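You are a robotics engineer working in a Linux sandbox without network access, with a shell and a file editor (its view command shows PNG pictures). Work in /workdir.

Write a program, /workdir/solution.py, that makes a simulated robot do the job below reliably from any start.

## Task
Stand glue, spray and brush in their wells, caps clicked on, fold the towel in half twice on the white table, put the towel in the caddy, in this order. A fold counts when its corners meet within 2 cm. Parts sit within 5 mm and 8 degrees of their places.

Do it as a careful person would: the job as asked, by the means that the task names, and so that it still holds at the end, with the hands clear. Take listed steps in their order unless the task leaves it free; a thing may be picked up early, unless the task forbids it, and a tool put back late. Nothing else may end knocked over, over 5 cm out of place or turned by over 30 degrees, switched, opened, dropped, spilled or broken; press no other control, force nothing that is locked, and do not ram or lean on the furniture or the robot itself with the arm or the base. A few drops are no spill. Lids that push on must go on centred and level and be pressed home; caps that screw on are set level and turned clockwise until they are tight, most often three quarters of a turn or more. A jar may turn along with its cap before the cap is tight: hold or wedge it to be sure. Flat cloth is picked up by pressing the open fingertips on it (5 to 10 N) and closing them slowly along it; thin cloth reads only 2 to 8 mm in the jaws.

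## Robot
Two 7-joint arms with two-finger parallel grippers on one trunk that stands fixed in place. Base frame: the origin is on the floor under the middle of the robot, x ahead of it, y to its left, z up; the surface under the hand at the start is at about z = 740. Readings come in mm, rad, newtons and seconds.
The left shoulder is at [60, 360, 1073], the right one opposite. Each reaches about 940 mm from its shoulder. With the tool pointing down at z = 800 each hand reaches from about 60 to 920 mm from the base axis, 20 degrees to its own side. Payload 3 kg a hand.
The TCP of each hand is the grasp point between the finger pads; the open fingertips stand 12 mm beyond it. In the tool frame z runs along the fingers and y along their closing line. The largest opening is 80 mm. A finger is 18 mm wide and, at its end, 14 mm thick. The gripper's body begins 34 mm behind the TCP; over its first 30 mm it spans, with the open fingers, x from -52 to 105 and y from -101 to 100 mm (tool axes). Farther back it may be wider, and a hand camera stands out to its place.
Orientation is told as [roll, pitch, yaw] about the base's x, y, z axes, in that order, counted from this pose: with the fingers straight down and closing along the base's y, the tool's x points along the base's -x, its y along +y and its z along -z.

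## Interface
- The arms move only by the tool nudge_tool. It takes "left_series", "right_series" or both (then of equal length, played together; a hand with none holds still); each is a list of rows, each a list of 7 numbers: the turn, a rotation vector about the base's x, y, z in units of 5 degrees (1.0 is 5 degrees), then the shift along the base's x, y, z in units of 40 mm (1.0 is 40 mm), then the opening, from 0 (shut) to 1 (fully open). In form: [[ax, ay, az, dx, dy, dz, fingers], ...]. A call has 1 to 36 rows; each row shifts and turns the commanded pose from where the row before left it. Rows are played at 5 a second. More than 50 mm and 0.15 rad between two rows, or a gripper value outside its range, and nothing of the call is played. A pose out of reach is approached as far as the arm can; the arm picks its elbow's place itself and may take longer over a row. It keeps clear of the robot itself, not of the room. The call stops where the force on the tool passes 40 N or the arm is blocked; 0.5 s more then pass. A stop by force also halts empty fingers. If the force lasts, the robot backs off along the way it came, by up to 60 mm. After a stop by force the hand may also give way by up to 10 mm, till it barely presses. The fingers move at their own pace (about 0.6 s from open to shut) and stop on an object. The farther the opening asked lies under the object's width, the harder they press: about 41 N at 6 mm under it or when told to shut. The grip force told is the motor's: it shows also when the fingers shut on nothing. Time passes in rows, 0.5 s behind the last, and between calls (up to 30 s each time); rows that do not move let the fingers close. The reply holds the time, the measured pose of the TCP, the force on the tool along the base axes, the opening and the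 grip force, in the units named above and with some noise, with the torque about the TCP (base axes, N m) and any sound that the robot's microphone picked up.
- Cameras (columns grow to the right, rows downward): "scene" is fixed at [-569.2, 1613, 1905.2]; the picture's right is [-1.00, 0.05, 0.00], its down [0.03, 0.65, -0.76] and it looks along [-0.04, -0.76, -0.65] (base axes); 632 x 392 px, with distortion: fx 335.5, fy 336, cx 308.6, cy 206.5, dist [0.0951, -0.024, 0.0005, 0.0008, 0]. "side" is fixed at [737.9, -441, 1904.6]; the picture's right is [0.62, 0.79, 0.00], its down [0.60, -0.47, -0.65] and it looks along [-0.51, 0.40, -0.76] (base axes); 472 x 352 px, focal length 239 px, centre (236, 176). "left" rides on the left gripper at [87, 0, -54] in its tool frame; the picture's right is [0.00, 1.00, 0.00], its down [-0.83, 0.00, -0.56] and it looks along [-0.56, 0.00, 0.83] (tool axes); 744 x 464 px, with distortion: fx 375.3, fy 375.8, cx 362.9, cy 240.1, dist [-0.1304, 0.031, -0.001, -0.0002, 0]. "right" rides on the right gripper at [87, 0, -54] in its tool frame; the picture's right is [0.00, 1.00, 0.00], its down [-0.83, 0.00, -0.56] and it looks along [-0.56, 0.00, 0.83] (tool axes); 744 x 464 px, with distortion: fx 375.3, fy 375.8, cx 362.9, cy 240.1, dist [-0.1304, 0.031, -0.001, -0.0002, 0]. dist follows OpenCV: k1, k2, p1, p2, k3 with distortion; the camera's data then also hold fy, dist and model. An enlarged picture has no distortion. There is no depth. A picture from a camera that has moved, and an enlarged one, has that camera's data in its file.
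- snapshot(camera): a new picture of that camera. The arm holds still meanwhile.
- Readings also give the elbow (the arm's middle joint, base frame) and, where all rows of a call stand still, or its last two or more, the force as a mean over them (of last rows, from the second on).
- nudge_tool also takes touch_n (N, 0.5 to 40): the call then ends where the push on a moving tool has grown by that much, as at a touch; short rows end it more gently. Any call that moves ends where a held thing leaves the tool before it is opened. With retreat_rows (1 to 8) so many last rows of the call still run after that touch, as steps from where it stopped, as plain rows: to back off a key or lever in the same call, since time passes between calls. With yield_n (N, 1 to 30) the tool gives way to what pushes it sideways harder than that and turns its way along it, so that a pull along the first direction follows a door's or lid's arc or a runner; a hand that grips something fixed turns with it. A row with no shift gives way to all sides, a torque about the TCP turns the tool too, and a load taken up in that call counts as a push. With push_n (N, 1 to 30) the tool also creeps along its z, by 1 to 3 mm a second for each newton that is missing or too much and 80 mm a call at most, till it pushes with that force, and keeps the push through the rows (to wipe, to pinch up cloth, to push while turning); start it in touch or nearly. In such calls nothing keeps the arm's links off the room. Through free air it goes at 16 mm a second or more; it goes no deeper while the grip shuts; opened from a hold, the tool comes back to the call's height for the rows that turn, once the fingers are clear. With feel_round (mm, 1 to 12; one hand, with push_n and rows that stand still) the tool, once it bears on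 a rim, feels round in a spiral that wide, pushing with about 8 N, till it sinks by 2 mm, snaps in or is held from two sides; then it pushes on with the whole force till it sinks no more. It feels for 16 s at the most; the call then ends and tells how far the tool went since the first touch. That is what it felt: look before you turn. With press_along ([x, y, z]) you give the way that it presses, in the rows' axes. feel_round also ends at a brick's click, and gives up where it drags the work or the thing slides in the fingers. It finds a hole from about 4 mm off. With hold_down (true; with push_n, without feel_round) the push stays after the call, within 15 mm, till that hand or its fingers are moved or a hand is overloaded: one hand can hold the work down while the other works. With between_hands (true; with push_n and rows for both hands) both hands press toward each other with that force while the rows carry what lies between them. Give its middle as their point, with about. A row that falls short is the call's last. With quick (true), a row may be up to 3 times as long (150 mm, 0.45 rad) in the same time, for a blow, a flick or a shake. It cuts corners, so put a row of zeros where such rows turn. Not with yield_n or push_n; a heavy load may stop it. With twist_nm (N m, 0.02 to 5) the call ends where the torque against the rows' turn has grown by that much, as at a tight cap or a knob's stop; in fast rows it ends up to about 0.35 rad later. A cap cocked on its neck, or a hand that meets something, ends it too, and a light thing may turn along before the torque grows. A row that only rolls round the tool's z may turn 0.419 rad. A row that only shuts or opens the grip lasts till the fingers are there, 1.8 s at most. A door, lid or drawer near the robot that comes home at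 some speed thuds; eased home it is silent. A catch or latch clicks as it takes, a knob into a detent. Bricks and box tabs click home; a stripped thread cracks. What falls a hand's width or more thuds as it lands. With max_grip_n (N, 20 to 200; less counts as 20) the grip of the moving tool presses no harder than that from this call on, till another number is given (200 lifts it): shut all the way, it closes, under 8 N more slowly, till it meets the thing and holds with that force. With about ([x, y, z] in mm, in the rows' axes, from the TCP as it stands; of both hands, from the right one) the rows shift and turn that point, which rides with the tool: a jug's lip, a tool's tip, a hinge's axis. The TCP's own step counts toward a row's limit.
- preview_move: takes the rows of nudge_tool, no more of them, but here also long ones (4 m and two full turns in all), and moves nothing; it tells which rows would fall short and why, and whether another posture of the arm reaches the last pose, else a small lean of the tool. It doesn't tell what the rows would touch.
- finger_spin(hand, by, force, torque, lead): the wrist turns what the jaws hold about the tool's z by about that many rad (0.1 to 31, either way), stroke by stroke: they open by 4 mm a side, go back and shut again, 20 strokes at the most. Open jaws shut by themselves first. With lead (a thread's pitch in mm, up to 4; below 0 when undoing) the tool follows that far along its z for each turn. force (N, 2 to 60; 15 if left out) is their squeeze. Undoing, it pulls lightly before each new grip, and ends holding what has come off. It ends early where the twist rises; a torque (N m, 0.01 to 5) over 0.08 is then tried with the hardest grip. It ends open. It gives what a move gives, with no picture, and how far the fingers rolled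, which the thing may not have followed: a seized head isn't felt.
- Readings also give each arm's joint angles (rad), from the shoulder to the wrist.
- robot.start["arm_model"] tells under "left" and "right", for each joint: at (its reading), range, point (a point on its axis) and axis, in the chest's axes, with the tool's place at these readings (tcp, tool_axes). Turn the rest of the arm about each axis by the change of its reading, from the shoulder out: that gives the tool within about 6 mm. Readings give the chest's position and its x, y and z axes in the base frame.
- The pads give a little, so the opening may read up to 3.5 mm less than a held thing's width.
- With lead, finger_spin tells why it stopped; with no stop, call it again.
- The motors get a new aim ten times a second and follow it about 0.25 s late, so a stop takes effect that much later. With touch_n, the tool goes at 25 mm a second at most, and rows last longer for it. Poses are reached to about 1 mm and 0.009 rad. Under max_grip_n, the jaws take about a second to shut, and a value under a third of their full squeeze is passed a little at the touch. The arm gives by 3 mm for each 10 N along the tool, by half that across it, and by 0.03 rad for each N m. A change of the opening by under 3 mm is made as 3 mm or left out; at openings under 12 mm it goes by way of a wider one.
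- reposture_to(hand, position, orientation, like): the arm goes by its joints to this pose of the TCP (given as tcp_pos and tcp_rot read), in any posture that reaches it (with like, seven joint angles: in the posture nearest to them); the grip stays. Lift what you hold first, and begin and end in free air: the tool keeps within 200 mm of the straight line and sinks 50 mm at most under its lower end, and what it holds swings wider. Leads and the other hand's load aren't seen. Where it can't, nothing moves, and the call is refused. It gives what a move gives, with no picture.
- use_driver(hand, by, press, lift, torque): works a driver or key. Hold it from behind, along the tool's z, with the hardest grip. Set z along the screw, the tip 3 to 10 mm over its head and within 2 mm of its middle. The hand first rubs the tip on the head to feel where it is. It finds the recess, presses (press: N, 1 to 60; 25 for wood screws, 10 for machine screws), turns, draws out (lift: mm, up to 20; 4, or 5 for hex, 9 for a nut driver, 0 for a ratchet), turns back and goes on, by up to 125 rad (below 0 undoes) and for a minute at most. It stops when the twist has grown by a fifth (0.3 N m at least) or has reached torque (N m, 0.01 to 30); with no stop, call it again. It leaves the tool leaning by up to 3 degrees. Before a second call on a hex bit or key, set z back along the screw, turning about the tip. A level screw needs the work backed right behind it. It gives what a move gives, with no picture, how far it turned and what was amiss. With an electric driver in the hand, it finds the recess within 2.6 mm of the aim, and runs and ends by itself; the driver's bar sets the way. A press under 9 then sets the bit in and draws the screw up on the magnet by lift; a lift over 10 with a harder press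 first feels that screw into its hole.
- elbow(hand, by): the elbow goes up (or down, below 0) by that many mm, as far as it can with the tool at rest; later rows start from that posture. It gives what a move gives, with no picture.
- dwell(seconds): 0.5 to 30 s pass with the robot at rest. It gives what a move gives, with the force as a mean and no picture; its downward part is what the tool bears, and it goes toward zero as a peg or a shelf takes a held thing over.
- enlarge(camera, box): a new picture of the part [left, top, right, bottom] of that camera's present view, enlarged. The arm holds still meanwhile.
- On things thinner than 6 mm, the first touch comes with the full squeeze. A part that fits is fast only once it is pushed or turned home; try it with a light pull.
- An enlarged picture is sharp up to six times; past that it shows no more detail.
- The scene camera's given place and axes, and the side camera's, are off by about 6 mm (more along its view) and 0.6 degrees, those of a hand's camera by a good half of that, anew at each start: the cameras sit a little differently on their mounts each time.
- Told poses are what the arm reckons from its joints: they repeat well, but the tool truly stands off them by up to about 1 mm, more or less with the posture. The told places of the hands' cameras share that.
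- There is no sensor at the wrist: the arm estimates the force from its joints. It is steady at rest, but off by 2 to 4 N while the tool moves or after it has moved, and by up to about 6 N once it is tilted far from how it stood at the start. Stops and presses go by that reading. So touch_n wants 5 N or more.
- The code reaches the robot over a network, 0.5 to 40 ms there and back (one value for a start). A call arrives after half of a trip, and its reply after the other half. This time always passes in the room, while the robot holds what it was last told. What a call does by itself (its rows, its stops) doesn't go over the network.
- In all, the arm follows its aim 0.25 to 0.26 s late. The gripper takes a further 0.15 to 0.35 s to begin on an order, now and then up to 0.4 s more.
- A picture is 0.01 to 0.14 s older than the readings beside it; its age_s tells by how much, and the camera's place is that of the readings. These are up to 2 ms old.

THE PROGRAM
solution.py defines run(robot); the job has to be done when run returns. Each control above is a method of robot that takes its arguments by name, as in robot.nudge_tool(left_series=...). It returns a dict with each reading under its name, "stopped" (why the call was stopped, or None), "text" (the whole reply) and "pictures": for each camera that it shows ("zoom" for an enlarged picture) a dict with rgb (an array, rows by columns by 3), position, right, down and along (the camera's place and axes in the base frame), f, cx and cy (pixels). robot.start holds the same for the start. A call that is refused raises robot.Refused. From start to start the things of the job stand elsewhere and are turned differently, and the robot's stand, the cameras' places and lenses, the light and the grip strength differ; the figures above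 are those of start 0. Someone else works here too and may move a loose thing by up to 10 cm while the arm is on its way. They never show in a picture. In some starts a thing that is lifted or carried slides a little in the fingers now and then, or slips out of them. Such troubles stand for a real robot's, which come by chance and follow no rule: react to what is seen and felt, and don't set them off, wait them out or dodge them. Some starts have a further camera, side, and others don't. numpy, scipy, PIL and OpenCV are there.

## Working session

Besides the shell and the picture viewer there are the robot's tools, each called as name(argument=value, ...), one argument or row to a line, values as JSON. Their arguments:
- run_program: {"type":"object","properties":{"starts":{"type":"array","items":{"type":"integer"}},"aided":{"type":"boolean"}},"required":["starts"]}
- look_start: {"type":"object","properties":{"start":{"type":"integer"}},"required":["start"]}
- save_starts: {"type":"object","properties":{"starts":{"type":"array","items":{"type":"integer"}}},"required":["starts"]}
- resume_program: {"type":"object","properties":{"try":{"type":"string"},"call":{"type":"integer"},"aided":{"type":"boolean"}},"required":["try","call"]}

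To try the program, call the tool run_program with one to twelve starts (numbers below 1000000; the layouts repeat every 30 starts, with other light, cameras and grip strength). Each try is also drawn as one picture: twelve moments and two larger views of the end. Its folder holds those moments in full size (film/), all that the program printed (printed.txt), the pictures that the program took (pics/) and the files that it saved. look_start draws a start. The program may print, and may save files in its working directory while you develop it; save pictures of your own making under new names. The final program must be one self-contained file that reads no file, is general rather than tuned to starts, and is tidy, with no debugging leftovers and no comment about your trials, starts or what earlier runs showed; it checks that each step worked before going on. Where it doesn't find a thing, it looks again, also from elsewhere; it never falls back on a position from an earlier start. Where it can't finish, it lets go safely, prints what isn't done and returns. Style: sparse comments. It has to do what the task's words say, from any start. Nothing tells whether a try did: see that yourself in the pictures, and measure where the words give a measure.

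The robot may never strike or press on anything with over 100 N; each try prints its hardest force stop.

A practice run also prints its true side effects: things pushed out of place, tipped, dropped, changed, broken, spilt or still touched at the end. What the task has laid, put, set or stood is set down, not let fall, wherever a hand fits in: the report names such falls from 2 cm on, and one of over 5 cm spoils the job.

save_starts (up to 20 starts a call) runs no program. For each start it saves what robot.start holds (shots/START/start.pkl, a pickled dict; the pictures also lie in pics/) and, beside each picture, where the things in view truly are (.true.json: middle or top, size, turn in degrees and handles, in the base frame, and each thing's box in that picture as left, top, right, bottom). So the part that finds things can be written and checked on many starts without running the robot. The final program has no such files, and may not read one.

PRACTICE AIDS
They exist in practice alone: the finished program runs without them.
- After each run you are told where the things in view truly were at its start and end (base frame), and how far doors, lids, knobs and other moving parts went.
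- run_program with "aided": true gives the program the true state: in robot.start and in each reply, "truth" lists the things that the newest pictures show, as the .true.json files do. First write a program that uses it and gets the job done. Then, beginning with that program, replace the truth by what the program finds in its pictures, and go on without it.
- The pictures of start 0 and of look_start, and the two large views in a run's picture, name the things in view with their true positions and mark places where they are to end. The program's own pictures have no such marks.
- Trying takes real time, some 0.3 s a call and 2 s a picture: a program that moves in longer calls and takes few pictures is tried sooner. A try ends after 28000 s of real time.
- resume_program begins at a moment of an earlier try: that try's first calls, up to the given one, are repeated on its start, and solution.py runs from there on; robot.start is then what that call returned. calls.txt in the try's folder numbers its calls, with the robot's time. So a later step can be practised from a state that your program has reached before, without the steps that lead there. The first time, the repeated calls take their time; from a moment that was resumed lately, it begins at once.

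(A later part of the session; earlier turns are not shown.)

```bash
cd /workdir; cat src/f_towel.py src/g_fold.py
```

```text
# ---------------------------------------------------------------- the towel's outline

WIDTH = 315.0
PRESS = 751.0


class Tip:
    """A point of the outline that juts out, with the two straight stretches that leave it."""

    def __init__(self, border, k):
        self.p, self.arms, self.runs, middles, wobble = border[k], [], [], [], []
        for way in (1, -1):
            side = border[(k + way * np.arange(6, 345)) % len(border)]
            middle = side[:30].mean(0)
            arm = np.linalg.svd(side[:30] - middle)[2][0]
            arm *= np.sign(arm @ (middle - self.p))
            wobble.append(np.std((side[:30] - middle) @ np.cross(arm, UP)))
            bends = [abs((side[:n] - side[0]) @ np.cross(unit(side[n] - side[0]), UP)).max() > 2.5 + n / 60
                     for n in range(20, len(side), 4)]
            self.runs.append(side[16 + 4 * (bends + [True]).index(True)] - self.p)
            self.arms.append(arm)
            middles.append(middle)
        self.angle = (heading(self.arms[1]) - heading(self.arms[0])) % 360
        along = np.linalg.lstsq(np.c_[self.arms[0], -self.arms[1]], middles[1] - middles[0], rcond=None)[0]
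        self.blunt = np.linalg.norm(border - middles[0] - along[0] * self.arms[0], axis=1).min()
        self.wobble = max(wobble)
        self.chance = (0.1 + 0.85 * math.exp(-((self.angle - 90) / 15) ** 2) * math.exp(-(self.wobble / 2.5) ** 2))

    def normal(self, k):
        return np.cross(self.arms[k], UP) * (1 - 2 * k)

    def holds(self):
        """Places to nip it, each with the way out over the edge and its worth."""
        out = -unit(self.arms[0] + self.arms[1])
        along = 18 / math.tan(math.radians(min(self.angle, 100) / 2))
        beside = [(self.p + along * self.arms[k], self.normal(k), 1.0) for k in (0, 1)]
        return beside + [(self.p - 4 * out, out, 0.85)]


class Sheet:
    """The towel's outline on the table, counter-clockwise in steps of a millimetre."""

    def __init__(self, chart, blob, whole):
        self.whole, self.area = whole, blob.sum() * chart.cell ** 2 / WIDTH ** 2
        self.middle = at(chart.place(np.argwhere(blob).mean(0)[::-1])[0], 0)
        line = ndimage.gaussian_filter1d(np.pad(chart.place(outline(blob)), ((0, 0), (0, 1))), 1.5, axis=0, mode="wrap")
        way = np.r_[0, np.cumsum(np.linalg.norm(np.diff(line, axis=0), axis=1))]
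        self.border = np.column_stack([np.interp(np.arange(way[-1]), way, column) for column in line.T])
        ahead, behind = (np.roll(self.border, k, 0) - self.border for k in (-22, 22))
        bend = np.degrees(np.arctan2(behind[:, 1], behind[:, 0]) - np.arctan2(ahead[:, 1], ahead[:, 0])) % 360
        sharpest = (bend == ndimage.minimum_filter1d(bend, 41, mode="wrap")) & (bend < 145)
        self.tips = [Tip(self.border, k) for k in np.flatnonzero(sharpest)]
        self.box = np.pad(cv2.boxPoints(cv2.minAreaRect(self.border[:, :2].astype(np.float32))), ((0, 0), (0, 1))).astype(float)
        self.sides = sorted(norm(self.box[k] - self.box[1]) for k in (0, 2))
        self.corners = np.array([self.border[np.argmax(self.border @ (b - self.box.mean(0)))] for b in self.box])

    def squared(self, corner):
        """Where the straight parts of the two sides that lead to a corner would meet."""
        k = np.linalg.norm(self.border - corner, axis=1).argmin()
        lines = [cv2.fitLine(self.border[(k + way * np.arange(22, 110)) % len(self.border), :2].astype(np.float32),
                             cv2.DIST_L1, 0, 0.01, 0.01)[:, 0] for way in (1, -1)]
        along = np.linalg.lstsq(np.c_[lines[0][:2], -lines[1][:2]], lines[1][2:] - lines[0][2:], rcond=None)[0]
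        return at(lines[0][2:] + along[0] * lines[0][:2], 0)

    def ends(self, way):
        """The far and the near corners along a way, each by the hand on whose side it lies."""
        corners = sorted(map(self.squared, self.corners), key=lambda p: -p @ way)
        return [dict(zip(HANDS, sorted(pair, key=lambda p: p @ np.cross(way, UP)))) for pair in (corners[:2], corners[2:])]

    def axis(self, wish):
        """The direction of a side that comes nearest to the wished one."""
        return max((unit(a - b) for a, b in zip(self.box, np.roll(self.box, 1, 0))), key=lambda way: way @ wish)

    def lengthwise(self):
        return self.axis(vec(0, 1, 0)) if False else (lambda way: way * np.sign(way[1]))(unit(max((self.box[k] - self.box[1] for k in (0, 2)), key=norm)))

    def blunt(self):
        return np.linalg.norm(self.box - self.corners, axis=1).max()

    def open(self):
        return self.area > 0.93 and self.sides[0] > WIDTH - 9 and self.blunt() < X.get('blunt', 14)


def find_sheet(view, far):
    chart = Chart(view.eye[:2] - 400, (min(view.eye[0] + 400, far), view.eye[1] + 400), 1.0)
    level = chart.points(TABLE + 2)
    orange = view.sample(255 * (view.tones["orange"] & view.open).astype(np.uint8), level) > 127
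    found = blobs(cv2.morphologyEx(orange.astype(np.uint8), cv2.MORPH_CLOSE, np.ones((3, 3))), 6000)
    if not found:
        return None
    unseen = ndimage.binary_dilation(view.sample(view.open.astype(np.uint8), level) == 0, iterations=4)
    return Sheet(chart, ndimage.binary_fill_holes(found[0]), not (unseen & found[0]).any())


# ---------------------------------------------------------------- handling the towel

def nip_axes(out, side, tilt=0.0, dip=3.0):
    """Fingers closing across an edge that faces `out`, the outer one lower, the camera to the left (1) or right (-1)."""
    return turn(np.cross(UP, out), dip) @ tool(heading(out) - 90 * side, tilt)


def gap(poses, opening=44):
    """The least distance between the two hands."""
    left, right = (p + hand_points(opening) @ axes.T for p, axes in poses.values())
    return cKDTree(left).query(right, distance_upper_bound=60)[0].min()


def abreast(middle, across, span, tilts, turns=(0, 0)):
    """Both hands with their cameras outward; `across` is the heading from the right one to the left one."""
    return {h: (middle + SIDE[h] * toward(across) * span / 2, tool(across - 180 * (h == "left") + turns[k], tilts[k]))
            for k, h in enumerate(HANDS)}


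def raised(poses, z, apart=0.0):
    middle = np.mean([p for p, _ in poses.values()], 0)
    return {h: (at(p + apart * unit(p - middle), z), axes) for h, (p, axes) in poses.items()}


class Folder:
    def __init__(self, bench):
        self.bench, self.rig = bench, bench.rig
        self.place = vec(bench.near + 220, -230, 0)
        self.start = max(bench.near + 20, 372)
        self.side = next((y for y in range(70, -150, -5) if self.side_fits(y)), -150)
        self.laid = False

    # ------------------------------------------------------------ room and reach

    def fits(self, h, p, axes, opening=44):
        if not (within_reach(h, p, axes) and within_reach(h, at(p, 860), axes)):
            return False
        skin = hand_points(opening)
        points = p + skin @ axes.T
        fingers = skin[:, 2] > -12
        return (self.bench.caddy.level(points[fingers], 8).max() == TABLE and points[fingers, 0].min() > self.bench.near + 2
                and self.bench.headroom(points[~fingers], self.bench.things(), 10) > 5)

    def side_fits(self, y):
        """Whether the towel's left side, and the left hand on it, stay clear of the caddy."""
        side = np.linspace((self.start - 20, y, PRESS), (self.start + WIDTH + 40, y, PRESS), 14)
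        return self.bench.caddy.level(side, 22).max() == TABLE and all(
            self.bench.room((p + (0, 10, 12), tool(-90)), 44, self.bench.things(), 15) > 5 for p in side)

    def leaning(self, middle, across, span):
        """The least outward lean that keeps the wrists apart and the hands within reach."""
        least = np.clip((250 - span) / 8, 0, 17)
        options = [(-min(least + extra, 20), -least) for extra in (0, 6, 12, 18)]
        return next((tilts for tilts in options if within_reach("left", *abreast(middle, across, span, tilts)["left"])), options[-1])

    def grips(self, h, holds, yaw, least):
        """Poses for nipping at one of the holds, each with its worth, the best first."""
        found = []
        for (p, out, worth), side in itertools.product(holds, (-1, 1)):
            change = abs(wrap(heading(out) - 90 * side - yaw))
            if change < 100:
                for tilt in (-least, -least - 9, -20):
                    pose = (at(p - 12 * out, PRESS - 0.1 * tilt), nip_axes(out, side, max(tilt, -20), 1))
                    if self.fits(h, *pose):
                        found.append((worth * (1 - (change / 200) ** 2), pose))
                        break
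        return sorted(found, key=lambda grip: -grip[0])

    # ------------------------------------------------------------ looking and gripping

    def stand_by(self, h):
        p = vec(430, 280, 1000) if h == "left" else vec(450, -480, 980)
        if norm(self.rig.aim[h][0] - p) > 5:
            self.rig.travel(h, p, tool(-90 * SIDE[h]), FULL, height=930)

    def look(self, height=500):
        self.part()
        self.stand_by("left")
        around = itertools.cycle([(0, 0, 0), (0, -200, 0), (0, 200, 0)])
        for attempt in range(5):
            p = np.clip(self.place, (400, -450, 0), (620, 50, 0))
            view = self.bench.overlook("right", p, min(height + 60 * attempt, 600), 90 - 45 * (attempt % 3))
            sheet = find_sheet(view, self.bench.far)
            self.place = sheet.middle if sheet else vec(self.bench.near + 220, -230, 0) + next(around)
            if sheet and sheet.whole:
                draw_sheet(self.rig, view, sheet)
                return sheet
        raise Failed("the towel was not found")

    def approach(self, poses):
        return self.rig.glide(raised(poses, 890, 25)) + [raised(poses, 815)]

    def go(self, legs, **options):
        stop = self.rig.play(legs, **options)
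        if stop:
            raise Failed(f"the hands were stopped: {stop}")

    def press(self, poses, jaw, force=8):
        """Sets the open fingertips on the cloth with about 8 N."""
        rig = self.rig
        self.go(self.approach(poses) + [{h: (p + 14 * UP, None, jaw) for h, (p, _) in poses.items()} | {"speed": 100}])
        lag = {h: np.clip(rig.aim[h][0] - rig.pos(h), -2, 2) for h in poses}
        free = {h: rig.force(h)[2] for h in poses}
        rig.play([{h: (p + lag[h] + 3.5 * UP,) for h, (p, _) in poses.items()}], speed=30)
        push = {h: rig.force(h)[2] - free[h] for h in poses}
        rig.play([{h: (rig.aim[h][0] + (0.3 * (push[h] - force) if push[h] > 4.5 else -1.1 - 0.3 * force) * UP,) for h in poses}], speed=25)
        X['before'] = {h: round(rig.force(h)[2] - free[h], 1) for h in poses}

    def nip(self, poses, jaw=40, force=8):
        """Pinches the cloth up; returns whether every hand holds it."""
        rig = self.rig
        self.press(poses, jaw, force)
        rig.play([{h: (None, None, 0) for h in poses}], max_grip_n=40)
        rig.play([{h: (rig.aim[h][0] + 3 * UP, None, 0) for h in poses}, {**{h: () for h in poses}, "rows": 2}], max_grip_n=200)
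        niplog(rig, poses, X['before'])
        return self.holding(poses)

    def holding(self, hands):
        return all(self.rig.width(h) > 0.8 for h in hands)

    def let_go(self, hands, jaw=30, away=(0, 0, 0)):
        rig = self.rig
        rig.play([{h: (None, None, jaw) for h in hands}])
        rig.play([{h: (rig.aim[h][0] + away,) for h in hands},
                  {h: (at(rig.aim[h][0] + away, max(rig.aim[h][0][2], 795)),) for h in hands}], speed=100)

    def part(self):
        """Takes the hands up and apart."""
        rig = self.rig
        if max(rig.aim[h][0][2] for h in HANDS) < 880:
            rig.play([{h: (p + (0, -40 * (h == "right"), 0), axes) for h, (p, axes) in raised(rig.aim, 890, 15).items()}])

    # ------------------------------------------------------------ spreading

    def drape(self, poses, length, end):
        """Draws the hanging cloth over the table toward the robot, then away from it, and leaves it there."""
        top = TABLE + length + 25
        x = max(end - length - 110, 280)
        self.rig.play([poses(590, top + 5), poses(590, top + 5) | {"rows": 4}, poses(530, top - 35), poses(450, top - 80),
                       poses(375, top - 150), poses(x + 40, top - 40), poses(x, top + 5)], speed=200)
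        cz(self.rig, 'back')
        path = [(x + 40, top - 30), (x + 130, top - 50), (end - 55, 798), (end - 25, 778), (end, 768)]
        self.rig.play([poses(*point) for point in path], speed=220)
        self.let_go(poses(0, 0), away=(20, 0, 0))
        cz(self.rig, 'released')
        self.iron(lambda ahead, z: poses(end + 23 + ahead, z))
        cz(self.rig, 'ironed')

    def iron(self, poses):
        """The front fingertip skims the cloth, turns over what is folded back from a crease, and presses it flat."""
        def tip(ahead, z, speed):
            return {h: (p + 5 * (axes[2, 2] + 1) ** 0.5 * UP, axes, 44) for h, (p, axes) in poses(ahead - 36, z).items()} | {"speed": speed}

        self.rig.play([tip(-35, 795, 150), tip(-35, 762, 100), tip(-30, 756.5, 30), tip(-8, 756.5, 40), tip(5, 758, 40),
                       tip(15, 753, 25), tip(15, 753, 25), tip(15, 815, 120)])

    def by_tip(self, sheet):
        """Hangs the towel from one tip, which leaves a true corner trailing."""
        for tip in sorted(sheet.tips, key=lambda tip: -tip.chance - norm(tip.p - sheet.middle) / 200):
            for _, (p, axes) in self.grips("right", tip.holds(), 50, 0)[:1]:
                mark('one', [p])
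                if self.nip({"right": (p, axes)}):
                    end, y = min(self.start + 440, self.bench.far - 85), self.side - WIDTH / 2
                    self.rig.move("right", at(p, 900))
                    self.rig.play([{"right": pose} for pose in sweep("right", self.rig.aim["right"], (vec(420, y, 1080), tool(90)))])
                    self.drape(lambda x, z: {"right": (vec(x, y, z), tool(90))}, 380, end)
                    self.place = vec(end - 210, y, 0)
                    return
                return self.let_go(["right"])
        raise Failed("no part of the towel can be gripped")

    def pairs(self, sheet):
        """Pairs of holds with how much nearer to flat the towel is likely to get by them."""
        chance = {tip: tip.chance * (1 if not self.laid or tip.p[0] < sheet.middle[0] else 0.7) for tip in sheet.tips}
        for a, b in itertools.combinations(sheet.tips, 2):
            span = norm(a.p - b.p)
            joined = any(norm(one.p + run - other.p) < 25 for one, other in ((a, b), (b, a)) for run in one.runs)
            both = chance[a] * chance[b]
            worth = (0.25 * max(chance[a], chance[b]) + 0.05) * min(span / WIDTH, 1)
            worth += both * (0.15 if span > WIDTH + 15 else 1.0 if joined and span > WIDTH - 25 else 0.5)
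            yield worth, a.holds(), b.holds()
        for tip, k in itertools.product(sheet.tips, (0, 1)):
            length, along = norm(tip.runs[k]), unit(tip.runs[k])
            if 150 < length < WIDTH + 10:
                out = np.cross(along, UP) * (1 - 2 * k)
                yield 0.75 * chance[tip] * length / WIDTH, tip.holds(), [(tip.p + (length - 15) * along, out, 1.0)]

    def best_pair(self, sheet):
        rig, found = self.rig, []
        for worth, *holds in sorted(self.pairs(sheet), key=lambda pair: -pair[0]):
            holds.sort(key=lambda options: options[0][0] @ vec(0.3, -1, 0))
            line = holds[0][0][0] - holds[1][0][0]
            if norm(line) > 125 and 25 < heading(line) < 178:
                least = np.clip((250 - norm(line)) / 8, 0, 17)
                grips = [self.grips(h, options, heading(line) - 180 * (h == "left"), least) for h, options in zip(HANDS, holds)]
                both = [(worth * a * b, {"left": left, "right": right}) for (a, left), (b, right) in itertools.product(*grips)]
                found += sorted((pair for pair in both if gap(pair[1]) > 18), key=lambda pair: -pair[0])[:3]
        for worth, poses in sorted(found, key=lambda pair: -pair[0])[:20]:
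            if rig.can(self.approach(poses) + [poses] + self.hoist(poses)):
                log('  pair', round(worth, 2))
                return poses
        return None

    def hoist(self, poses):
        """Legs that lift both hands from their holds to side by side over the free part of the table."""
        left, right = (p for p, _ in poses.values())
        across, span = heading(left - right), norm(left - right)
        own = [angles(h, *poses[h]) for h in HANDS]
        middle = vec(430, self.side - max(span, WIDTH) / 2, 1060)
        first = np.r_[(left + right)[:2] / 2, 830, across, span, own[0][1], own[1][1],
                      wrap(own[0][0] - across + 180), wrap(own[1][0] - across)]
        last = np.r_[middle, 90, span, self.leaning(middle, 90, span), 0, 0]
        return [abreast(q[:3], q[3], q[4], q[5:7], q[7:]) for q in np.linspace(first, last, 4)]

    def by_pair(self, poses):
        """Lifts the towel by two holds, draws it taut between them and lays it down again."""
        rig = self.rig
        mark('two', [p for p, _ in poses.values()])
        if not self.nip(poses):
            return self.let_go(HANDS)
        rig.play(self.hoist(poses), spin=0.12)
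        middle, span = (rig.aim["left"][0] + rig.aim["right"][0]) / 2, norm(rig.aim["left"][0] - rig.aim["right"][0])
        last = np.r_[middle, 90, span, self.leaning(middle, 90, span)]
        stop = rig.play([abreast(last[:3], 90, 1.45 * WIDTH, last[5:7])], touch_n=7)
        if min(rig.width(h) for h in HANDS) < 0.8:
            log('NOTE lost')
        taut = norm(rig.pos("left") - rig.pos("right"))
        log('TAUT', round(span), round(taut), stop, rig.force('left'), rig.force('right'), rig.width('left'), rig.width('right'))
        span = min(taut - 8, self.side - self.bench.right - 125)
        y = min(self.side - 15 - span / 2, max(self.side - WIDTH / 2 - 20, self.bench.right + 125 + span / 2))
        length = math.hypot(300, max(0, 290 - taut)) if taut < 340 else 260
        end = self.start + min(length - 10, 320)
        tilts = self.leaning(vec(end, y, 762), 90, span)
        rig.play([abreast(last[:3], 90, span, last[5:7])], speed=60)
        self.drape(lambda x, z: abreast(vec(x, y, z), 90, span, tilts), length, end)
        self.place, self.laid = vec(end - 135, y, 0), True

    def spread(self):
        for _ in range(8):
            sheet = self.look()
            if sheet.open():
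                return sheet
            poses = self.best_pair(sheet)
            self.by_pair(poses) if poses else self.by_tip(sheet)
        raise Failed("the towel could not be spread out")

    # ------------------------------------------------------------ folding

    def midline(self, sheet, way, inset):
        """Middle, heading and length of the line across `way` that halves the towel."""
        far, near = sheet.ends(way)
        left, right = ((far[h] + near[h]) / 2 for h in HANDS)
        return (left + right) / 2, heading(left - right) % 360, norm(left - right) - 2 * inset

    def lane(self):
        return max(self.side - WIDTH / 2 - 20, min(self.side - WIDTH / 2, self.bench.right + 125 + WIDTH / 2))

    def lay(self, span, tilts, start, way, y, path):
        """Lays the hanging halves down along x; each point of the path is a distance, a height and a roll."""
        def poses(ahead, z, roll):
            level = abreast(vec(start + way * ahead, y, z), 90, span, tilts)
            return {h: (p, turn((0, way, 0), roll) @ axes) for h, (p, axes) in level.items()}

        self.rig.play([poses(way * (500 - start), 932, path[0][2]), poses(0, 930, path[0][2])], speed=150, spin=0.1)
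        self.rig.wait(1)
        rel(self.rig, 'hang')
        self.rig.play([poses(*point) for point in path], speed=120)
        rel(self.rig, 'laid')
        self.place = vec(start + way * (path[-1][0] - 80), y, 0)
        self.let_go(HANDS, X['open'], (X['away'] * way, 0, 0))

    def first_fold(self, sheet):
        middle, across, span = self.midline(sheet, sheet.axis(vec(1, 0, 0)), 16)
        poses = abreast(at(middle, PRESS), across, span, (0, 0))
        mark('fold1', [p for p, _ in poses.values()]); c = tc(self.rig); log('MID', I(middle), round(across), round(span), None if c is None else (I(c.mean(0) - middle), [I(q) for q in c]), [self.fits(h, *poses[h]) for h in HANDS])
        if not self.nip(poses, X['jaw1']):
            return self.let_go(HANDS)
        self.rig.play([abreast(at(middle, 930), across, span, (0, 0))], speed=110)
        self.lay(span, (0, 0), self.start + 30, 1, self.lane(), X['path1'])
        pairlog(self.rig, c, across)
        return True

    def second_fold(self, sheet):
        middle, across, span = self.midline(sheet, sheet.lengthwise(), 12)
        poses = abreast(at(middle, PRESS + 3), across, span, (-17, -17))
        mark('fold2', [p for p, _ in poses.values()]); c = tc(self.rig); log('MID', I(middle), round(across), round(span), None if c is None else (I(c.mean(0) - middle), [I(q) for q in c]), [self.fits(h, *poses[h], FULL) for h in HANDS])
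        if not self.nip(poses, FULL):
            return self.let_go(HANDS)
        self.rig.play([abreast(at(middle, 935), across, span, (-17, -17))], speed=100)
        self.rig.play([abreast(vec(500, self.side - 90, 930), a, span, (-17, -17)) for a in np.linspace(across, 90, 7)[1:]], speed=100, spin=0.1)
        self.lay(span, (-8, -20), *X['lay2'], self.side - 90, X['path2'])
        rel(self.rig, 'PACKET')
        return True
```

```bash
cd /workdir; for f in dbg tw2 hf e38 e40b e43; do echo "### $f"; cat dev/$f.py; done; cat dev/mk.sh dev/lg.sh dev/tops2.py dev/mont.py
```

```text
### dbg

import time as _time, pickle as _pickle
def log(*a):
    with open('log.txt', 'a') as f: print(*a, file=f)
_call = Rig.call
_N = [0]
LAST = {}
def _dbg_call(self, name, **args):
    t = _time.time()
    L = _call(self, name, **args)
    if name != 'preview_move': _N[0] += 1
    if L.get('truth'):
        LAST.update({t_['name'] + ('T' if 'top' in t_ else ''): t_ for t_ in L['truth']})
    s = '#%d %s w%.1f' % (_N[0], name, _time.time() - t)
    if 'time' in L:
        s += ' t%.1f' % L['time']
        for h in HANDS:
            if h + '_series' in args or args.get('hand') == h or name == 'dwell':
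                s += ' | %s %s r%s F%s w%.1f g%.0f' % (h[0].upper(), L[h + '_tcp_pos'], np.round(np.degrees(L[h + '_tcp_rot'])).astype(int).tolist(), L[h + '_wrist_force'], L[h + '_gripper_width'], L[h + '_grip_force'])
        known = ('stops so far', 'time', 'left_', 'right_', 'chest', 'left joints allow', 'right joints allow')
        extra = [l for l in L['text'].split('\n') if not l.startswith(known)]
        if 'out of reach' in L['text']: s += ' elbows %s %s joints %s %s' % (L['left_elbow'], L['right_elbow'], L['left_joint angles'], L['right_joint angles'])
        if extra: s += ' !! ' + ' / '.join(extra)
    elif name == 'preview_move':
        s += ' ' + L['text']
    else:
        s += ' ' + str(args)
    log(s)
    return L
Rig.call = _dbg_call
def corners(rig, cam='scene', fresh=True):
    if fresh: rig.call('snapshot', camera=cam)
    t = LAST.get('towel')
    if t is None: return None
    log('   own', [[int(v) for v in c] for c in t['own_corners']], 'open', t.get('lies_open'), 'top', t.get('top_z'), {k: v for k, v in t.items() if k not in ('own_corners', 'lies_open', 'top_z', 'name', 'corners', 'centre')})
    return np.array(t['own_corners'])
TN = {'glue': 'glue stick', 'spray': 'bed spray', 'brush': 'nozzle brush'}
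def tr(g, name, fresh=True):
    if 'truth' not in g.robot.start: return
    if fresh: g.call('snapshot', camera='side' if 'side' in g.robot.start['pictures'] else 'scene')
    t = LAST.get(TN.get(name, name)); c = LAST.get('caddyT')
    if t and c: log('   TRUE', name, t['centre'], 'tilt', t.get('tilt'), 'yaw', t.get('yaw'), '| caddy', c['top'], c['yaw'])
def show(v, things, caddy, tag):
    k = 2; im = cv2.resize(v.rgb, None, fx=k, fy=k, interpolation=cv2.INTER_CUBIC)
    for t in things:
        if t is None: continue
        pts, _ = t.contour(v)
        for p in v.project(t.place(pts)): cv2.circle(im, (int((p[0] + .5) * k), int((p[1] + .5) * k)), 1, (255, 255, 0), -1)
    if caddy:
        for p in v.project(caddy.points): cv2.circle(im, (int((p[0] + .5) * k), int((p[1] + .5) * k)), 1, (0, 255, 0), -1)
    cv2.imwrite('dbg_%03d_%s.jpg' % (_N[0], tag), im[..., ::-1])
### tw2
SH = {'k': 0}
def draw_sheet(rig, view, sheet):
    ch = Chart(sheet.middle[:2] - 250, sheet.middle[:2] + 250, 1.0)
    im = view.sample(view.rgb, ch.points(742)).copy()
    def ix(p): i = ch.index(p); return int(i[1]), int(i[0])
    for t in sheet.tips:
        p = t.p; cv2.circle(im, ix(p), 3, (0, 255, 0), 2); cv2.putText(im, '%d' % (100 * t.chance), (ix(p)[0] - 35, ix(p)[1] + 15), 0, 0.6, (0, 120, 0), 2)
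        for r in t.runs:
            if norm(r) > 120: cv2.line(im, ix(p), ix(p + r), (0, 255, 255), 1)
    c = corners(rig, fresh=False)
    for k, q in enumerate(c if c is not None else ()):
        cv2.circle(im, ix(q), 4, (0, 0, 255), 2); cv2.putText(im, '%d:%d' % (k, q[2] - 740), (ix(q)[0] + 5, ix(q)[1]), 0, 0.6, (0, 0, 255), 2)
    cv2.putText(im, '%.2f %dx%d' % (sheet.area, *sheet.sides), (270, 490), 0, 0.8, (255, 255, 0), 2)
    SH.update(im=im, ix=ix, k=SH['k'] + 1); mark('', [])
    log('SHEET', SH['k'], 'area %.2f' % (sheet.area), np.round(sheet.sides), sheet.middle[:2].round(), np.linalg.norm(sheet.box - sheet.corners, axis=1).round())
def mark(note, pts):
    for p in pts: cv2.circle(SH['im'], SH['ix'](p), 8, (255, 0, 255), 2)
    cv2.putText(SH['im'], note, (10, 490), 0, 0.8, (255, 255, 0), 2)
    cv2.imwrite('top_%02d.jpg' % SH['k'], SH['im'][..., ::-1])
    if note: log('ACT', note)
def true_bench(g):
    b = Bench(g)
    for t in g.robot.start['truth']: LAST[t['name'] + ('T' if 'top' in t else '')] = t
    if 'caddyT' not in LAST or 'white tableT' not in LAST: g.call('snapshot', camera='scene')
    c = LAST['caddyT']; b.caddy = Caddy((*c['top'][:2], c['yaw']))
    for n in ('glue', 'spray'):
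        t = LAST.get(TN[n])
        if t: b.loose[n] = Thing(n, at(t['centre'], 744))
    b.done = {'glue', 'spray', 'brush', 'glue cap', 'spray cap'}; b.loose = {k + '_': v for k, v in b.loose.items()}
    return b
X = {}
def niplog(rig, poses, before): log('NIP', {h[0]: float(v) for h, v in before.items()}, [(rig.width(h), rig.read[h + '_grip_force']) for h in poses])
def resumed(robot):
    g = Rig(robot); g.read = g.call('dwell', seconds=0.5); g.call('snapshot', camera='scene'); robot.start['truth'] = []
    for h in HANDS: g.sync(h); g.jaw[h] = g.width(h) if g.width(h) > 12 else 0
    b = true_bench(g); t = LAST['white tableT']['top']; b.near, b.far, b.right = t[0] - 398, t[0] + 180, t[1] - 338
    return g, b
def tc(g):
    g.call('snapshot', camera='scene'); return np.array(LAST['towel']['own_corners'])
X = {'z': 760}
I = lambda v: np.round(v).astype(int).tolist()
def foldlog(rig, note, c0, layers):
    if c0 is None: return
    if note in X.get('pics', ()):
        for h in HANDS:
            v = rig.look(h); cv2.imwrite('pic_%03d_%s.png' % (_N[0], note), v.rgb[60:, 100:640, ::-1])
    c = tc(rig); o = np.argsort(-c0[:, 0]); far = sorted(o[:2], key=lambda k: -c0[k, 1]); near = sorted(o[2:], key=lambda k: -c0[k, 1])
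    if layers == 1:
        X['top'], X['bot'] = far, near
        log('FOLD1', note, 'far-tcp', [I(c[k] - rig.pos(h)) for k, h in zip(far, HANDS)], 'near', [I(c[k]) for k in near], 'gap', [I(c[a] - c[b]) for a, b in zip(far, near)], 'w', [rig.width(h) for h in HANDS])
    else:
        far = sorted(o[:2], key=lambda k: -c0[k, 2]); near = sorted(o[2:], key=lambda k: c0[k, 2])
        log('FOLD2', note, 'inner,outer-tcp', [I(c[k] - rig.pos('right')) for k in far], 'bottom', I(c[near[0]]), 'rel', [I(c[k] - c[near[0]]) for k in (near[1], *far)], 'w', [rig.width(h) for h in HANDS], spread(c) if note == 'up' else '')
def spread(c):
    d = c[:, None] - c; return 'spread %.0f / %.0f' % (np.linalg.norm(d[..., :2], axis=2).max(), np.linalg.norm(d, axis=2).max())
def gaplog(rig, note):
    c = tc(rig)
    if c is not None and 'top' in X: log('GAP', note, [I(c[a] - c[b]) for a, b in zip(X['top'], X['bot'])])
def tc(g):
    if 'truth' not in g.robot.start: return None
    g.call('snapshot', camera='scene'); return np.array(LAST['towel']['own_corners'])
X['fold'] = {1: dict(along=18, inset=12, dz=0, dip=1, jaw=40, tilts=[(0, 0), (-10, 0), (-20, 0)], shear=0, short=27, z=766, speed=150, slow=80, open=16, fwd=26, up=0, spread=8, pat=754),
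             2: dict(along=18, inset=10, dz=1, dip=4, jaw=42, tilts=[(-15, -15), (-10, -20), (-20, -10), (-5, -20)], shear=0, short=30, z=772, speed=150, slow=80, open=20, fwd=30, up=0, spread=8, pat=760)}

def drape_release(f):
    g = f.rig; g.play([{h: (None, None, 30) for h in HANDS}])
    g.play([{h: (g.aim[h][0] + (20, 0, 0),) for h in HANDS}, {h: (at(g.aim[h][0] + (25, 0, 0), 830),) for h in HANDS}], speed=90)
X['z'] = 768; X['release'] = drape_release
def begin(robot):
    g = Rig(robot); b = true_bench(g)
    g.travel('left', vec(430, 280, 1000), tool(-90), FULL, height=930); g.look('left')
    b.measure_table(); return g, b, Folder(b), np.random.default_rng(int(abs(robot.start['left_tcp_pos'][0]) * 10))
### hf
def cl(g, note):
    c = tc(g)
    if c is None: return
    log('C', note, [I(q) for q in c], spread(c), 'L', I(g.pos('left')), 'R', I(g.pos('right')), [g.width(h) for h in HANDS]); return c
def pics(g, note, hands=HANDS):
    for h in hands:
        v = g.look(h); cv2.imwrite('pic_%03d_%s_%s.png' % (_N[0], note, h), v.rgb[..., ::-1])
def zoomat(g, p, note, cam='scene', r=45):
    v = View(g.call('snapshot', camera=cam)['pictures'][cam]); u = v.project(p)
    z = g.call('enlarge', camera=cam, box=[int(u[0] - r), int(u[1] - .62 * r), int(u[0] + r), int(u[1] + .62 * r)])['pictures']['zoom']['rgb']; cv2.imwrite('pic_%03d_%s_zoom.png' % (_N[0], note), z[..., ::-1])
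def variant(options):
    k = int(open('/workdir/dev/counter').read()); open('/workdir/dev/counter', 'w').write(str(k + 1)); log('VAR', k, options[k % len(options)]); return options[k % len(options)]
def rel(g, note):
    c = tc(g); m = np.median(c, axis=0); log('REL', note, spread(c), [I(q - at(m, 740)) for q in c], [g.width(h) for h in HANDS])
def rel(g, note):
    c = tc(g)
    if c is None: return
    m = np.median(c, axis=0); log('REL', note, spread(c), [I(q - at(m, 740)) for q in c], [g.width(h) for h in HANDS])
def pairlog(g, c0, across):
    if c0 is None: return
    c = tc(g); a = toward(across); w = toward(across - 90); o = sorted(range(4), key=lambda k: -c0[k] @ a)
    log('STRIP top-bottom', [I(c[max(p, key=lambda k: c[k][2])] - c[min(p, key=lambda k: c[k][2])]) for p in (o[:2], o[2:])])
X.update(jaw1=44, open=30, away=10, lay2=(720, -1),
         path1=[(40, 895, 0), (100, 860, 0), (180, 800, 0), (210, 770, 0), (230, 760, 0)],
         path2=[(0, 887, 45), (60, 862, 45), (110, 832, 45), (150, 812, 45), (190, 778, 25), (210, 764, 10)])
X['lay2'] = (680, -1)
def cz(g, note):
    c = tc(g)
    if c is not None: log('C', note, [I(q - (0, 0, 740)) for q in c], 'R', I(g.pos('right')))
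    return c
def pairlog(g, c0, across):
    if c0 is None: return
    c = tc(g); o = np.argsort(-c0 @ toward(across)); w = toward(across - 90)
    log('STRIP top-bottom', [I(c[min(p, key=lambda k: c0[k] @ w)] - c[max(p, key=lambda k: c0[k] @ w)]) for p in (o[:2], o[2:])])
def run(robot):
    try: main(robot)
    except Exception:
        import traceback; log('CRASH', traceback.format_exc()[-400:].replace('\n', ' | '))
### e38
def main(robot):
    g, b, f, rng = begin(robot)
    s = f.spread(); log('FLAT at call', _N[0])
    if not f.first_fold(s): return
    s = f.look(420); log('STRIP at call', _N[0])
    if not f.second_fold(s): return
    s = f.look(350); log('PACKET at call', _N[0])
### e40b
def settle(g, hands, free, force):
    for k in range(3):
        push = {h: g.force(h)[2] - free[h] for h in hands}
        if all(abs(v - force) < 2 for v in push.values()): break
        g.play([{h: (g.aim[h][0] + 0.36 * (push[h] - force) * UP,) for h in hands}], speed=25)
    log('PUSH', k, [round(g.force(h)[2] - free[h], 1) for h in hands])
def press2(f, poses, jaw, force):
    g = f.rig; f.go(f.approach(poses) + [{h: (p + 14 * UP, None, jaw) for h, (p, _) in poses.items()} | {"speed": 100}])
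    lag = {h: np.clip(g.aim[h][0] - g.pos(h), -2, 2) for h in poses}; free = {h: g.force(h)[2] for h in poses}
    g.play([{h: (p + lag[h] + 1 * UP,) for h, (p, _) in poses.items()}], speed=30)
    settle(g, poses, free, force); return free
def take(g, c0, note):
    c = tc(g); m = c0[:, 1].mean(); o = sorted(range(4), key=lambda k: (c0[k, 1] > m, c0[k, 0]))
    log('TAKE', note, 'R(out,in) L(out,in)', [I([c[k, 0] - c0[k, 0], (c[k, 1] - c0[k, 1]) * np.sign(m - c0[k, 1]), c[k, 2] - 740]) for k in o], [g.width(h) for h in HANDS], [round(g.force(h)[2]) for h in HANDS])
def zj(g, note, h='left'):
    z = g.call('enlarge', camera=h, box=[273, 250, 453, 460])['pictures']['zoom']['rgb']; cv2.imwrite('pic_%03d_%s.png' % (_N[0], note), np.clip(255 * (z[..., ::-1] / 200.) ** 0.6, 0, 255).astype(np.uint8))
### e43
V = [dict(at='crease2'), dict(at='stack'), dict(at='centre'), dict(at='crease1')]
def top(f, note):
    s = f.look(330); rel(f.rig, note); return s
def main(robot):
    v = variant(V); g, b = resumed(robot); f = Folder(b); c0 = tc(g); f.place = c0.mean(0) + (78, -78, 0)
    s = top(f, 'before'); f.stand_by('right'); far, near = s.ends(vec(1, 0, 0))
    p, out, L = dict(crease2=((far['left'] + far['right']) / 2, 0, 150), crease1=((far['right'] + near['right']) / 2, -90, 150), stack=(near['left'], 135, 205), centre=(far['right'], -45, 205))[v['at']]
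    inset = 15 if L < 200 else 24; h = 'left'
    yaw = out - 90 if out != 135 and out != -90 else out - 270 if out == 135 else 0
    if out == -45: yaw = 45
    side = 1 if wrap(yaw - out + 90) == 0 else -1
    pose = (at(p - inset * toward(out), PRESS + 5), tool(yaw)); mark(v['at'], [pose[0]])
    press2(f, {h: pose}, 52, 11)
    g.play([{h: (None, None, 0)}], max_grip_n=40); g.play([{h: (g.aim[h][0] + 3 * UP, None, 0)}, {h: (), "rows": 2}], max_grip_n=200); rel(g, 'nipped'); zj(g, 'nip')
    g.play([{h: (at(p - 40 * toward(out), 800),)}], speed=60); rel(g, 'low'); pics(g, 'low', [h])
    g.play([{h: (at(p - 70 * toward(out), 760 + L + 25),)}], speed=80); rel(g, 'hang'); pics(g, 'hang', [h])
    def P(a, z, roll): return {h: (vec(380 + a, -100, z), turn((0, 1, 0), roll) @ tool(-90 * side))}
    e = L - 150
    g.play([{h: q} for q in sweep(h, g.aim[h], P(0, 935 + e, 0)[h])] + [P(0, 930 + e, 45)], speed=100, spin=0.1); g.wait(1)
    g.play([P(*q) for q in [(0, 900 + e, 45), (50 + e / 3, 870 + e / 2, 45), (100 + e, 835, 45), (130 + e, 812, 45), (165 + e, 778, 25), (180 + e, 764, 10)]], speed=100); rel(g, 'laid')
    f.let_go([h], 30, (10, 0, 0)); f.place = vec(480, -100, 0); top(f, 'after')
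#!/bin/bash
cd /workdir; cat src/*.py dev/dbg.py $(for n in "$@"; do echo dev/$n.py; done) > solution.py; python3 dev/lint.py solution.py
#!/bin/bash
# lg.sh start [run]: compact log
cd /workdir; d=$(ls -d runs/${2}*_start$1 | tail -1); grep -v "snapshot\|every row is in reach" $d/log.txt | sed 's/nudge_tool //; s/ w[0-9.]* t/ t/; s/; the commanded pose.*//; s/the force on the tool changed by as much as was asked/TOUCH/; s/stopped in row//' | cut -c1-${W:-220}
import glob,sys
sys.path.insert(0,'/workdir/dev')
from mont import mont
from PIL import Image
run=sys.argv[1]; n=int(sys.argv[2]); fs=[]
Image.new('RGB',(500,500)).save('/tmp/_.jpg')
for s in sys.argv[3:]:
    f=sorted(glob.glob(f'/workdir/runs/{run}_start{s}/top_*.jpg')); fs+=(f+['/tmp/_.jpg']*n)[:n]
mont(fs,'/workdir/view/a.png',n,min(300,1900//n))
import sys, glob
from PIL import Image, ImageDraw
def mont(files, out, cols=2, w=None, crop=None):
    ims=[Image.open(f).convert('RGB') for f in files]
    if crop: ims=[i.crop(crop) for i in ims]
    w=w or max(i.width for i in ims)
    ims=[i.resize((w,round(i.height*w/i.width)),Image.LANCZOS) for i in ims]
    h=max(i.height for i in ims); rows=(len(ims)+cols-1)//cols
    W=Image.new('RGB',(w*cols,h*rows))
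    for k,(i,f) in enumerate(zip(ims,files)):
        ImageDraw.Draw(i).text((3,2),f.split('/')[-1][:-4],fill=(255,255,0))
        W.paste(i,(w*(k%cols),h*(k//cols)))
    W.save(out)
if __name__=='__main__':
    mont(sys.argv[4:], '/workdir/view/'+sys.argv[1]+'.png', int(sys.argv[2]), int(sys.argv[3]) or None)
```

```bash
cd /workdir; cat src/c_things.py
```

```text
# ---------------------------------------------------------------- the caddy

FLOOR, RIM, BLOCK = 744.0, 762.0, 772.0
WELLS = {"glue": (-70.0, 143.0, 13.5), "spray": (0.0, 143.0, 17.0), "brush": (70.0, 143.0, 10.4)}


def caddy_edges():
    """Points on the caddy's upper edges, their dark-to-bright normals, and which belong to wells."""
    rays = np.array([toward(a) for a in range(0, 360, 9)])
    points = [vec(x, y, BLOCK) + r * rays for x, y, r in WELLS.values()]
    normals = [rays] * 3
    sides = [((-100, 170, BLOCK), (100, 170, BLOCK), 90, 30), ((-100, -110, RIM), (100, -110, RIM), -90, 20)]
    for x, out in ((110, 0), (-110, 180)):
        sides += [((x, 112, BLOCK), (x, 164, BLOCK), out, 10), ((x, -100, RIM), (x, 90, RIM), out, 20)]
    for a, b, out, count in sides:
        points.append(np.linspace(a, b, count))
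        normals.append(np.tile(toward(out), (count, 1)))
    points = np.vstack(points)
    return points, np.vstack(normals), np.arange(len(points)) < 3 * len(rays)


class Caddy:
    """The caddy at x, y (the middle of its tray) and yaw; a fourth value lifts it."""

    POINTS, NORMALS, IN_WELL = caddy_edges()

    def __init__(self, pose):
        self.pose = vec(*pose[:3])
        self.origin, self.axes = vec(pose[0], pose[1], pose[3] if len(pose) > 3 else 0), turn(UP, pose[2])
        self.points, self.normals = self.place(self.POINTS), self.NORMALS @ self.axes.T

    def place(self, local):
        return np.asarray(local, float) @ self.axes.T + self.origin

    def well(self, name):
        return self.place((*WELLS[name][:2], FLOOR))

    def level(self, points, margin=0.0):
        """Height of the caddy or the table under the points."""
        x, y, _ = np.moveaxis((points - self.origin) @ self.axes, -1, 0)
        inside = (abs(x) < 110 + margin) & (abs(y - 30) < 140 + margin)
        return np.select([~inside, y > 106 - margin, np.maximum(abs(x), abs(y)) > 104 - margin], [TABLE, BLOCK, RIM], FLOOR)

    def contrast(self, view, light, gap):
        rise = [view.sample(light, (self.points + d * self.normals)[None], np.nan)[0] for d in (-gap, gap)]
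        return float(np.nan_to_num(np.clip(rise[1] - rise[0], -0.2, 0.7)).mean())

    def snapped(self, view):
        """The pose nearby that suits this picture best, as a first guess for its edges."""
        light = np.where(view.open, np.log(view.image.mean(2) + 0.05), np.nan).astype(np.float32)
        pose = vec(*self.pose, 0)
        for gap, steps in ((8, (4, 4, 2, 4)), (4, (2, 2, 1, 4)), (1.5, (1, 1, 0.5, 2))):
            pose, value = climb(lambda q: Caddy(q).contrast(view, light, gap), pose, steps, 2)
        return Caddy(pose), value

    def observe(self, view, reach, hidden=None):
        pixels = view.project(self.points)
        along = view.project(self.points + np.cross(UP, self.normals)) - pixels
        normals = along[:, ::-1] * (1, -1) / (np.linalg.norm(along, axis=1, keepdims=True) + 1e-9)
        normals *= np.sign(np.sum(normals * (view.project(self.points + self.normals) - pixels), 1))[:, None]
        edges, found, seen = view.edges(pixels, normals, reach, hidden, rising=True)
        skyline = self.IN_WELL | (np.sum((view.eye - self.points) * self.normals, 1) < 0)
        return edges, normals, found & skyline, seen & skyline

    def misfit(self, view, observed):
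        edges, normals, found, _ = observed
        return np.sum((view.project(self.points) - edges) * normals, 1)[found]

    def refined(self, view):
        """The caddy as this picture has it, or None if it isn't about here."""
        caddy = self.snapped(view)[0]
        for reach in (5, 3, 2):
            observed = caddy.observe(view, reach)
            fit = least_squares(lambda q: np.r_[Caddy(q).misfit(view, observed), 0.05 * (q - caddy.pose)], caddy.pose,
                                loss="cauchy", f_scale=0.2 * reach)
            caddy = Caddy(fit.x)
        good = np.sum(abs(caddy.misfit(view, observed)) < 1.2)
        return caddy if good > max(25, 0.3 * observed[3].sum()) else None

    def centred(self, view, name, hidden):
        """The caddy shifted so that one well fits a close picture, or None if the well isn't there."""
        caddy, own = self, np.arange(len(self.points)) // 40 == list(WELLS).index(name)
        for reach in (8, 4, 2):
            edges, normals, found, seen = caddy.observe(view, reach, hidden)
            observed = edges, normals, found & own, seen
            fit = least_squares(lambda d: np.r_[Caddy(caddy.pose + (*d, 0)).misfit(view, observed), 0.3 * d], (0.0, 0.0),
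                                loss="soft_l1", f_scale=0.2 * reach)
            caddy = Caddy(caddy.pose + (*fit.x, 0))
        good = np.sum(abs(caddy.misfit(view, observed)) < 1.2)
        log('  well', good, np.sum(seen & own), (caddy.pose - self.pose).round(1))
        return caddy if good >= max(10, 0.6 * np.sum(seen & own)) else None


def find_caddy(view):
    chart = Chart((100, -700), (950, 800), 2.0)
    blue = view.sample((view.tones["blue"] & view.open).astype(np.uint8), chart.points(RIM))
    for blob in blobs(cv2.morphologyEx(blue, cv2.MORPH_CLOSE, np.ones((5, 5))), 4000)[:2]:
        middle, _, angle = cv2.minAreaRect(chart.place(outline(blob)).astype(np.float32))
        guesses = [Caddy((*(middle - 30 * toward(yaw + 90)[:2]), yaw)) for yaw in angle + np.arange(0, 360, 90)]
        caddy, value = max((guess.snapped(view) for guess in guesses), key=lambda t: t[1])
        if value > 0.3:
            return caddy
    return None


# ---------------------------------------------------------------- loose things

def drum(radius, low, high):
    return np.array([at(radius * toward(a), z) for z in (low, high) for a in range(0, 360, 10)])


def slab(width, depth, low, high):
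    return np.array(list(itertools.product((-width / 2, width / 2), (-depth / 2, depth / 2), (low, high))), float)


# Convex parts stacked along z from the foot; the longest one gives a thing its colour.
PARTS = {
    "glue": [("white", drum(13, 1.4, 8.2)), ("purple", drum(13.35, 8.2, 61.5)), ("white", drum(13, 61.5, 64)),
             ("white", drum(10.6, 64, 77)), ("white", drum(9, 77, 83.5))],
    "spray": [("white", drum(16.5, 1.4, 8)), ("green", drum(16.85, 8, 65.4)), ("white", drum(16.5, 65.4, 70)),
              ("white", drum(13.5, 70, 81.4)), ("white", drum(7, 81.4, 96))],
    "brush": [("red", slab(15, 15.2, 0, 75)), ("red", slab(15.2, 29.6, 75, 86.7)), ("yellow", slab(11.5, 26.5, 86.7, 103))],
    "glue cap": [("purple", drum(13, 0, 26.8))],
    "spray cap": [("green", drum(16.4, 0, 32))],
}
SHOULDERS = {"glue": 64.0, "spray": 70.0}


class Thing:
    """A loose thing with its foot at p; the third of its axes runs up through it."""

    def __init__(self, name, p, axes=None, parts=None):
        self.name, self.p, self.axes = name, p, np.eye(3) if axes is None else axes
        self.parts = parts or PARTS[name]
        self.colour, body = max(self.parts, key=lambda part: np.ptp(part[1][:, 2]))
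        self.radius, self.middle = body[:, 1].max(), body[:, 2].mean()
        self.height = self.parts[-1][1][:, 2].max()

    def place(self, local):
        return np.asarray(local, float) @ self.axes.T + self.p

    def lean(self):
        return math.degrees(math.acos(np.clip(self.axes[2, 2], -1, 1)))

    def moved(self, by, pivot):
        spin = spun(by[3:])
        return Thing(self.name, pivot + by[:3] + spin @ (self.p - pivot), spin @ self.axes, self.parts)

    def carried(self, start, end):
        """Where it is once the hand that holds it has gone from one pose to another."""
        return self.moved(np.r_[end[0] - start[0], twist(start[1], end[1])], start[0])

    def discs(self):
        """Level discs (x, y, top, radius) that cover it from above."""
        rows = []
        for _, corners in self.parts:
            radius = np.hypot(corners[:, 0], corners[:, 1]).max()
            for z in np.linspace(corners[:, 2].min(), corners[:, 2].max(), 2 + int(np.ptp(corners[:, 2]) / 8)):
                rows.append([*self.place((0, 0, z)) + UP * radius * math.sin(math.radians(self.lean())), radius])
        return np.array(rows)

    def hulls(self, view):
        """Colour, corners and their pixels for each part's outline, from the farthest part to the nearest."""
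        eye = (view.eye - self.p) @ self.axes[:, 2]
        hulls = []
        for colour, corners in sorted(self.parts, key=lambda part: -max(part[1][:, 2].min() - eye, eye - part[1][:, 2].max())):
            pixels = view.project(self.place(corners))
            keep = cv2.convexHull(pixels.astype(np.float32), returnPoints=False)[:, 0]
            hulls.append((colour, corners[keep], pixels[keep]))
        return hulls

    def paint(self, view, hulls=None):
        """Each pixel's part, counted from 1 in the order of the hulls."""
        canvas = np.zeros(view.open.shape, np.uint8)
        for k, (_, _, pixels) in enumerate(hulls or self.hulls(view)):
            cv2.fillConvexPoly(canvas, np.round(16 * pixels).astype(np.int32), k + 1, shift=4)
        return canvas

    def match(self, view, hidden):
        """How many pixels speak for this pose, less those against it, and how many could."""
        hulls = self.hulls(view)
        canvas = self.paint(view, hulls)
        u, v, w, h = cv2.boundingRect(canvas)
        box = np.s_[v:v + h, u:u + w]
        canvas = canvas[box] * (view.open[box] & ~hidden[box])
        score = most = 0.0
        # A glossy label loses its colour when it is seen along its length.
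        facing = norm(np.cross(unit(view.eye - self.place((0, 0, self.middle))), self.axes[:, 2]))
        sure = np.clip(2.5 * facing - 0.6, 0.1, 1) if self.name in ("glue", "spray") else 1.0
        for k, (colour, _, _) in enumerate(hulls):
            hits = view.tones[colour][box][canvas == k + 1]
            gain, loss = {"white": (0.5, 0.7), "yellow": (1.0, 0.3)}.get(colour, (1.0, sure))
            score += gain * hits.sum() - loss * (~hits).sum()
            most += gain * (hits.sum() + min(loss / gain, 1) * (~hits).sum())
        return score, most

    def contour(self, view):
        """Own points, pixels and outward normals along the visible borders between colours."""
        hulls = self.hulls(view)
        canvas = self.paint(view, hulls)
        colours = np.array([""] + [hull[0] for hull in hulls])
        points, normals = [], []
        for k, (colour, corners, pixels) in enumerate(hulls):
            for a, b, pa, pb in zip(corners, np.roll(corners, -1, 0), pixels, np.roll(pixels, -1, 0)):
                count = max(1, round(norm(pb - pa) / 4))
                normal = unit((pb - pa)[::-1] * (1, -1))
                normal *= np.sign(normal @ (pa - pixels.mean(0)))
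                for f in (np.arange(count) + 0.5) / count:
                    inner, outer = (np.round(pa + f * (pb - pa) + d * normal).astype(int)[::-1] for d in (-1.5, 2))
                    if all((0 <= i).all() and (i < canvas.shape).all() for i in (inner, outer)):
                        beside = canvas[tuple(outer)]
                        if canvas[tuple(inner)] == k + 1 and beside <= k and colours[beside] != colour:
                            points.append(a + f * (b - a))
                            normals.append(normal)
        return np.reshape(points, (-1, 3)), np.reshape(normals, (-1, 2))

    def refined(self, view, moves, pivot, hidden=None, span=(-1, 200)):
        """The pose that fits the edges within a span of its height; each of the moves is a likely shift and turn."""
        q = np.zeros(len(moves))
        for reach in (5, 3, 2):
            now = self.moved(q @ moves, pivot)
            points, normals = now.contour(view)
            within = (points[:, 2] > span[0]) & (points[:, 2] < span[1])
            if within.sum() < 8:
                break
            points, normals = points[within], normals[within]
            edges, found, _ = view.edges(view.project(now.place(points)), normals, reach, hidden)
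            weight = 2 * math.sqrt(15 / max(found.sum(), 15))

            def misfit(z):
                pixels = view.project(self.moved(z @ moves, pivot).place(points))
                return np.r_[weight * np.arcsinh(np.sum((pixels - edges) * normals, 1)[found]), z]

            q = least_squares(misfit, q).x
        return self.moved(q @ moves, pivot)


def agreement(thing, views, hidden):
    score, most = np.sum([thing.match(view, mask) for view, mask in zip(views, hidden)], 0)
    return score / max(most, 150)


def covered(view, things):
    mask = np.zeros(view.open.shape, np.uint8)
    for thing in things:
        mask |= thing.paint(view)
    return cv2.dilate(mask, np.ones((5, 5))) > 0


def stowed(name, caddy, capped=False, yaw=0.0):
    """What shows of a thing that stands in its well."""
    parts = [(colour, np.maximum(corners, (-99, -99, BLOCK - FLOOR))) for colour, corners in PARTS[name]
             if corners[:, 2].max() > BLOCK - FLOOR and not (capped and corners[:, 2].max() > SHOULDERS[name])]
    if capped:
        parts += [(colour, corners + SHOULDERS[name] * UP) for colour, corners in PARTS[name + " cap"]]
    return Thing(name, caddy.well(name), turn(UP, yaw), parts)


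def resting(name, caddy, q):
    """A thing whose coloured middle is over q: upright, or lying with its top toward q[2]."""
    thing = Thing(name, at(q, 0))
    ground = float(caddy.level(thing.p))
    if len(q) == 2:
        sunk = name in WELLS and any(norm(at(caddy.well(w), 0) - thing.p) < 6 for w in WELLS)
        return Thing(name, at(q, FLOOR if sunk else ground))
    along = toward(q[2])
    ground = TABLE if ground == TABLE else FLOOR
    return Thing(name, at(q, ground + thing.radius) - thing.middle * along,
                 np.column_stack([UP, np.cross(along, UP), along]))


def find_thing(name, views, caddy, others):
    """The resting pose that suits the views best, or None."""
    hidden = [covered(view, others) for view in views]
    model = Thing(name, np.zeros(3))

    def score(q):
        thing = resting(name, caddy, q)
        return sum(thing.match(view, mask)[0] for view, mask in zip(views, hidden))

    starts = []
    for view, mask in zip(views, hidden):
        for blob in blobs(view.tones[model.colour] & view.open & ~mask, 120)[:6]:
            pixel = np.argwhere(blob).mean(0)[::-1]
            upright, flat = (view.on_level(pixel, FLOOR + z)[0, :2] for z in (model.middle, model.radius))
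            if norm(flat - caddy.pose[:2]) < 450:
                along = max(range(0, 360, 15), key=lambda a: score([*flat, a]))
                for a in (along, along + 180):
                    starts.append(max(([*flat + d * toward(a)[:2], a] for d in range(-20, 21, 5)), key=score))
                starts += [upright] * (name != "brush")
    fits = [climb(score, q, (4, 4, 10)[:len(q)], 3) for q in sorted(starts, key=score)[-6:]]
    if not fits:
        return None
    q, _ = max(fits, key=lambda fit: fit[1] * (1.04 if len(fit[0]) == 2 else 1))
    thing = resting(name, caddy, q)
    return thing if agreement(thing, views, hidden) > 0.45 else None
```

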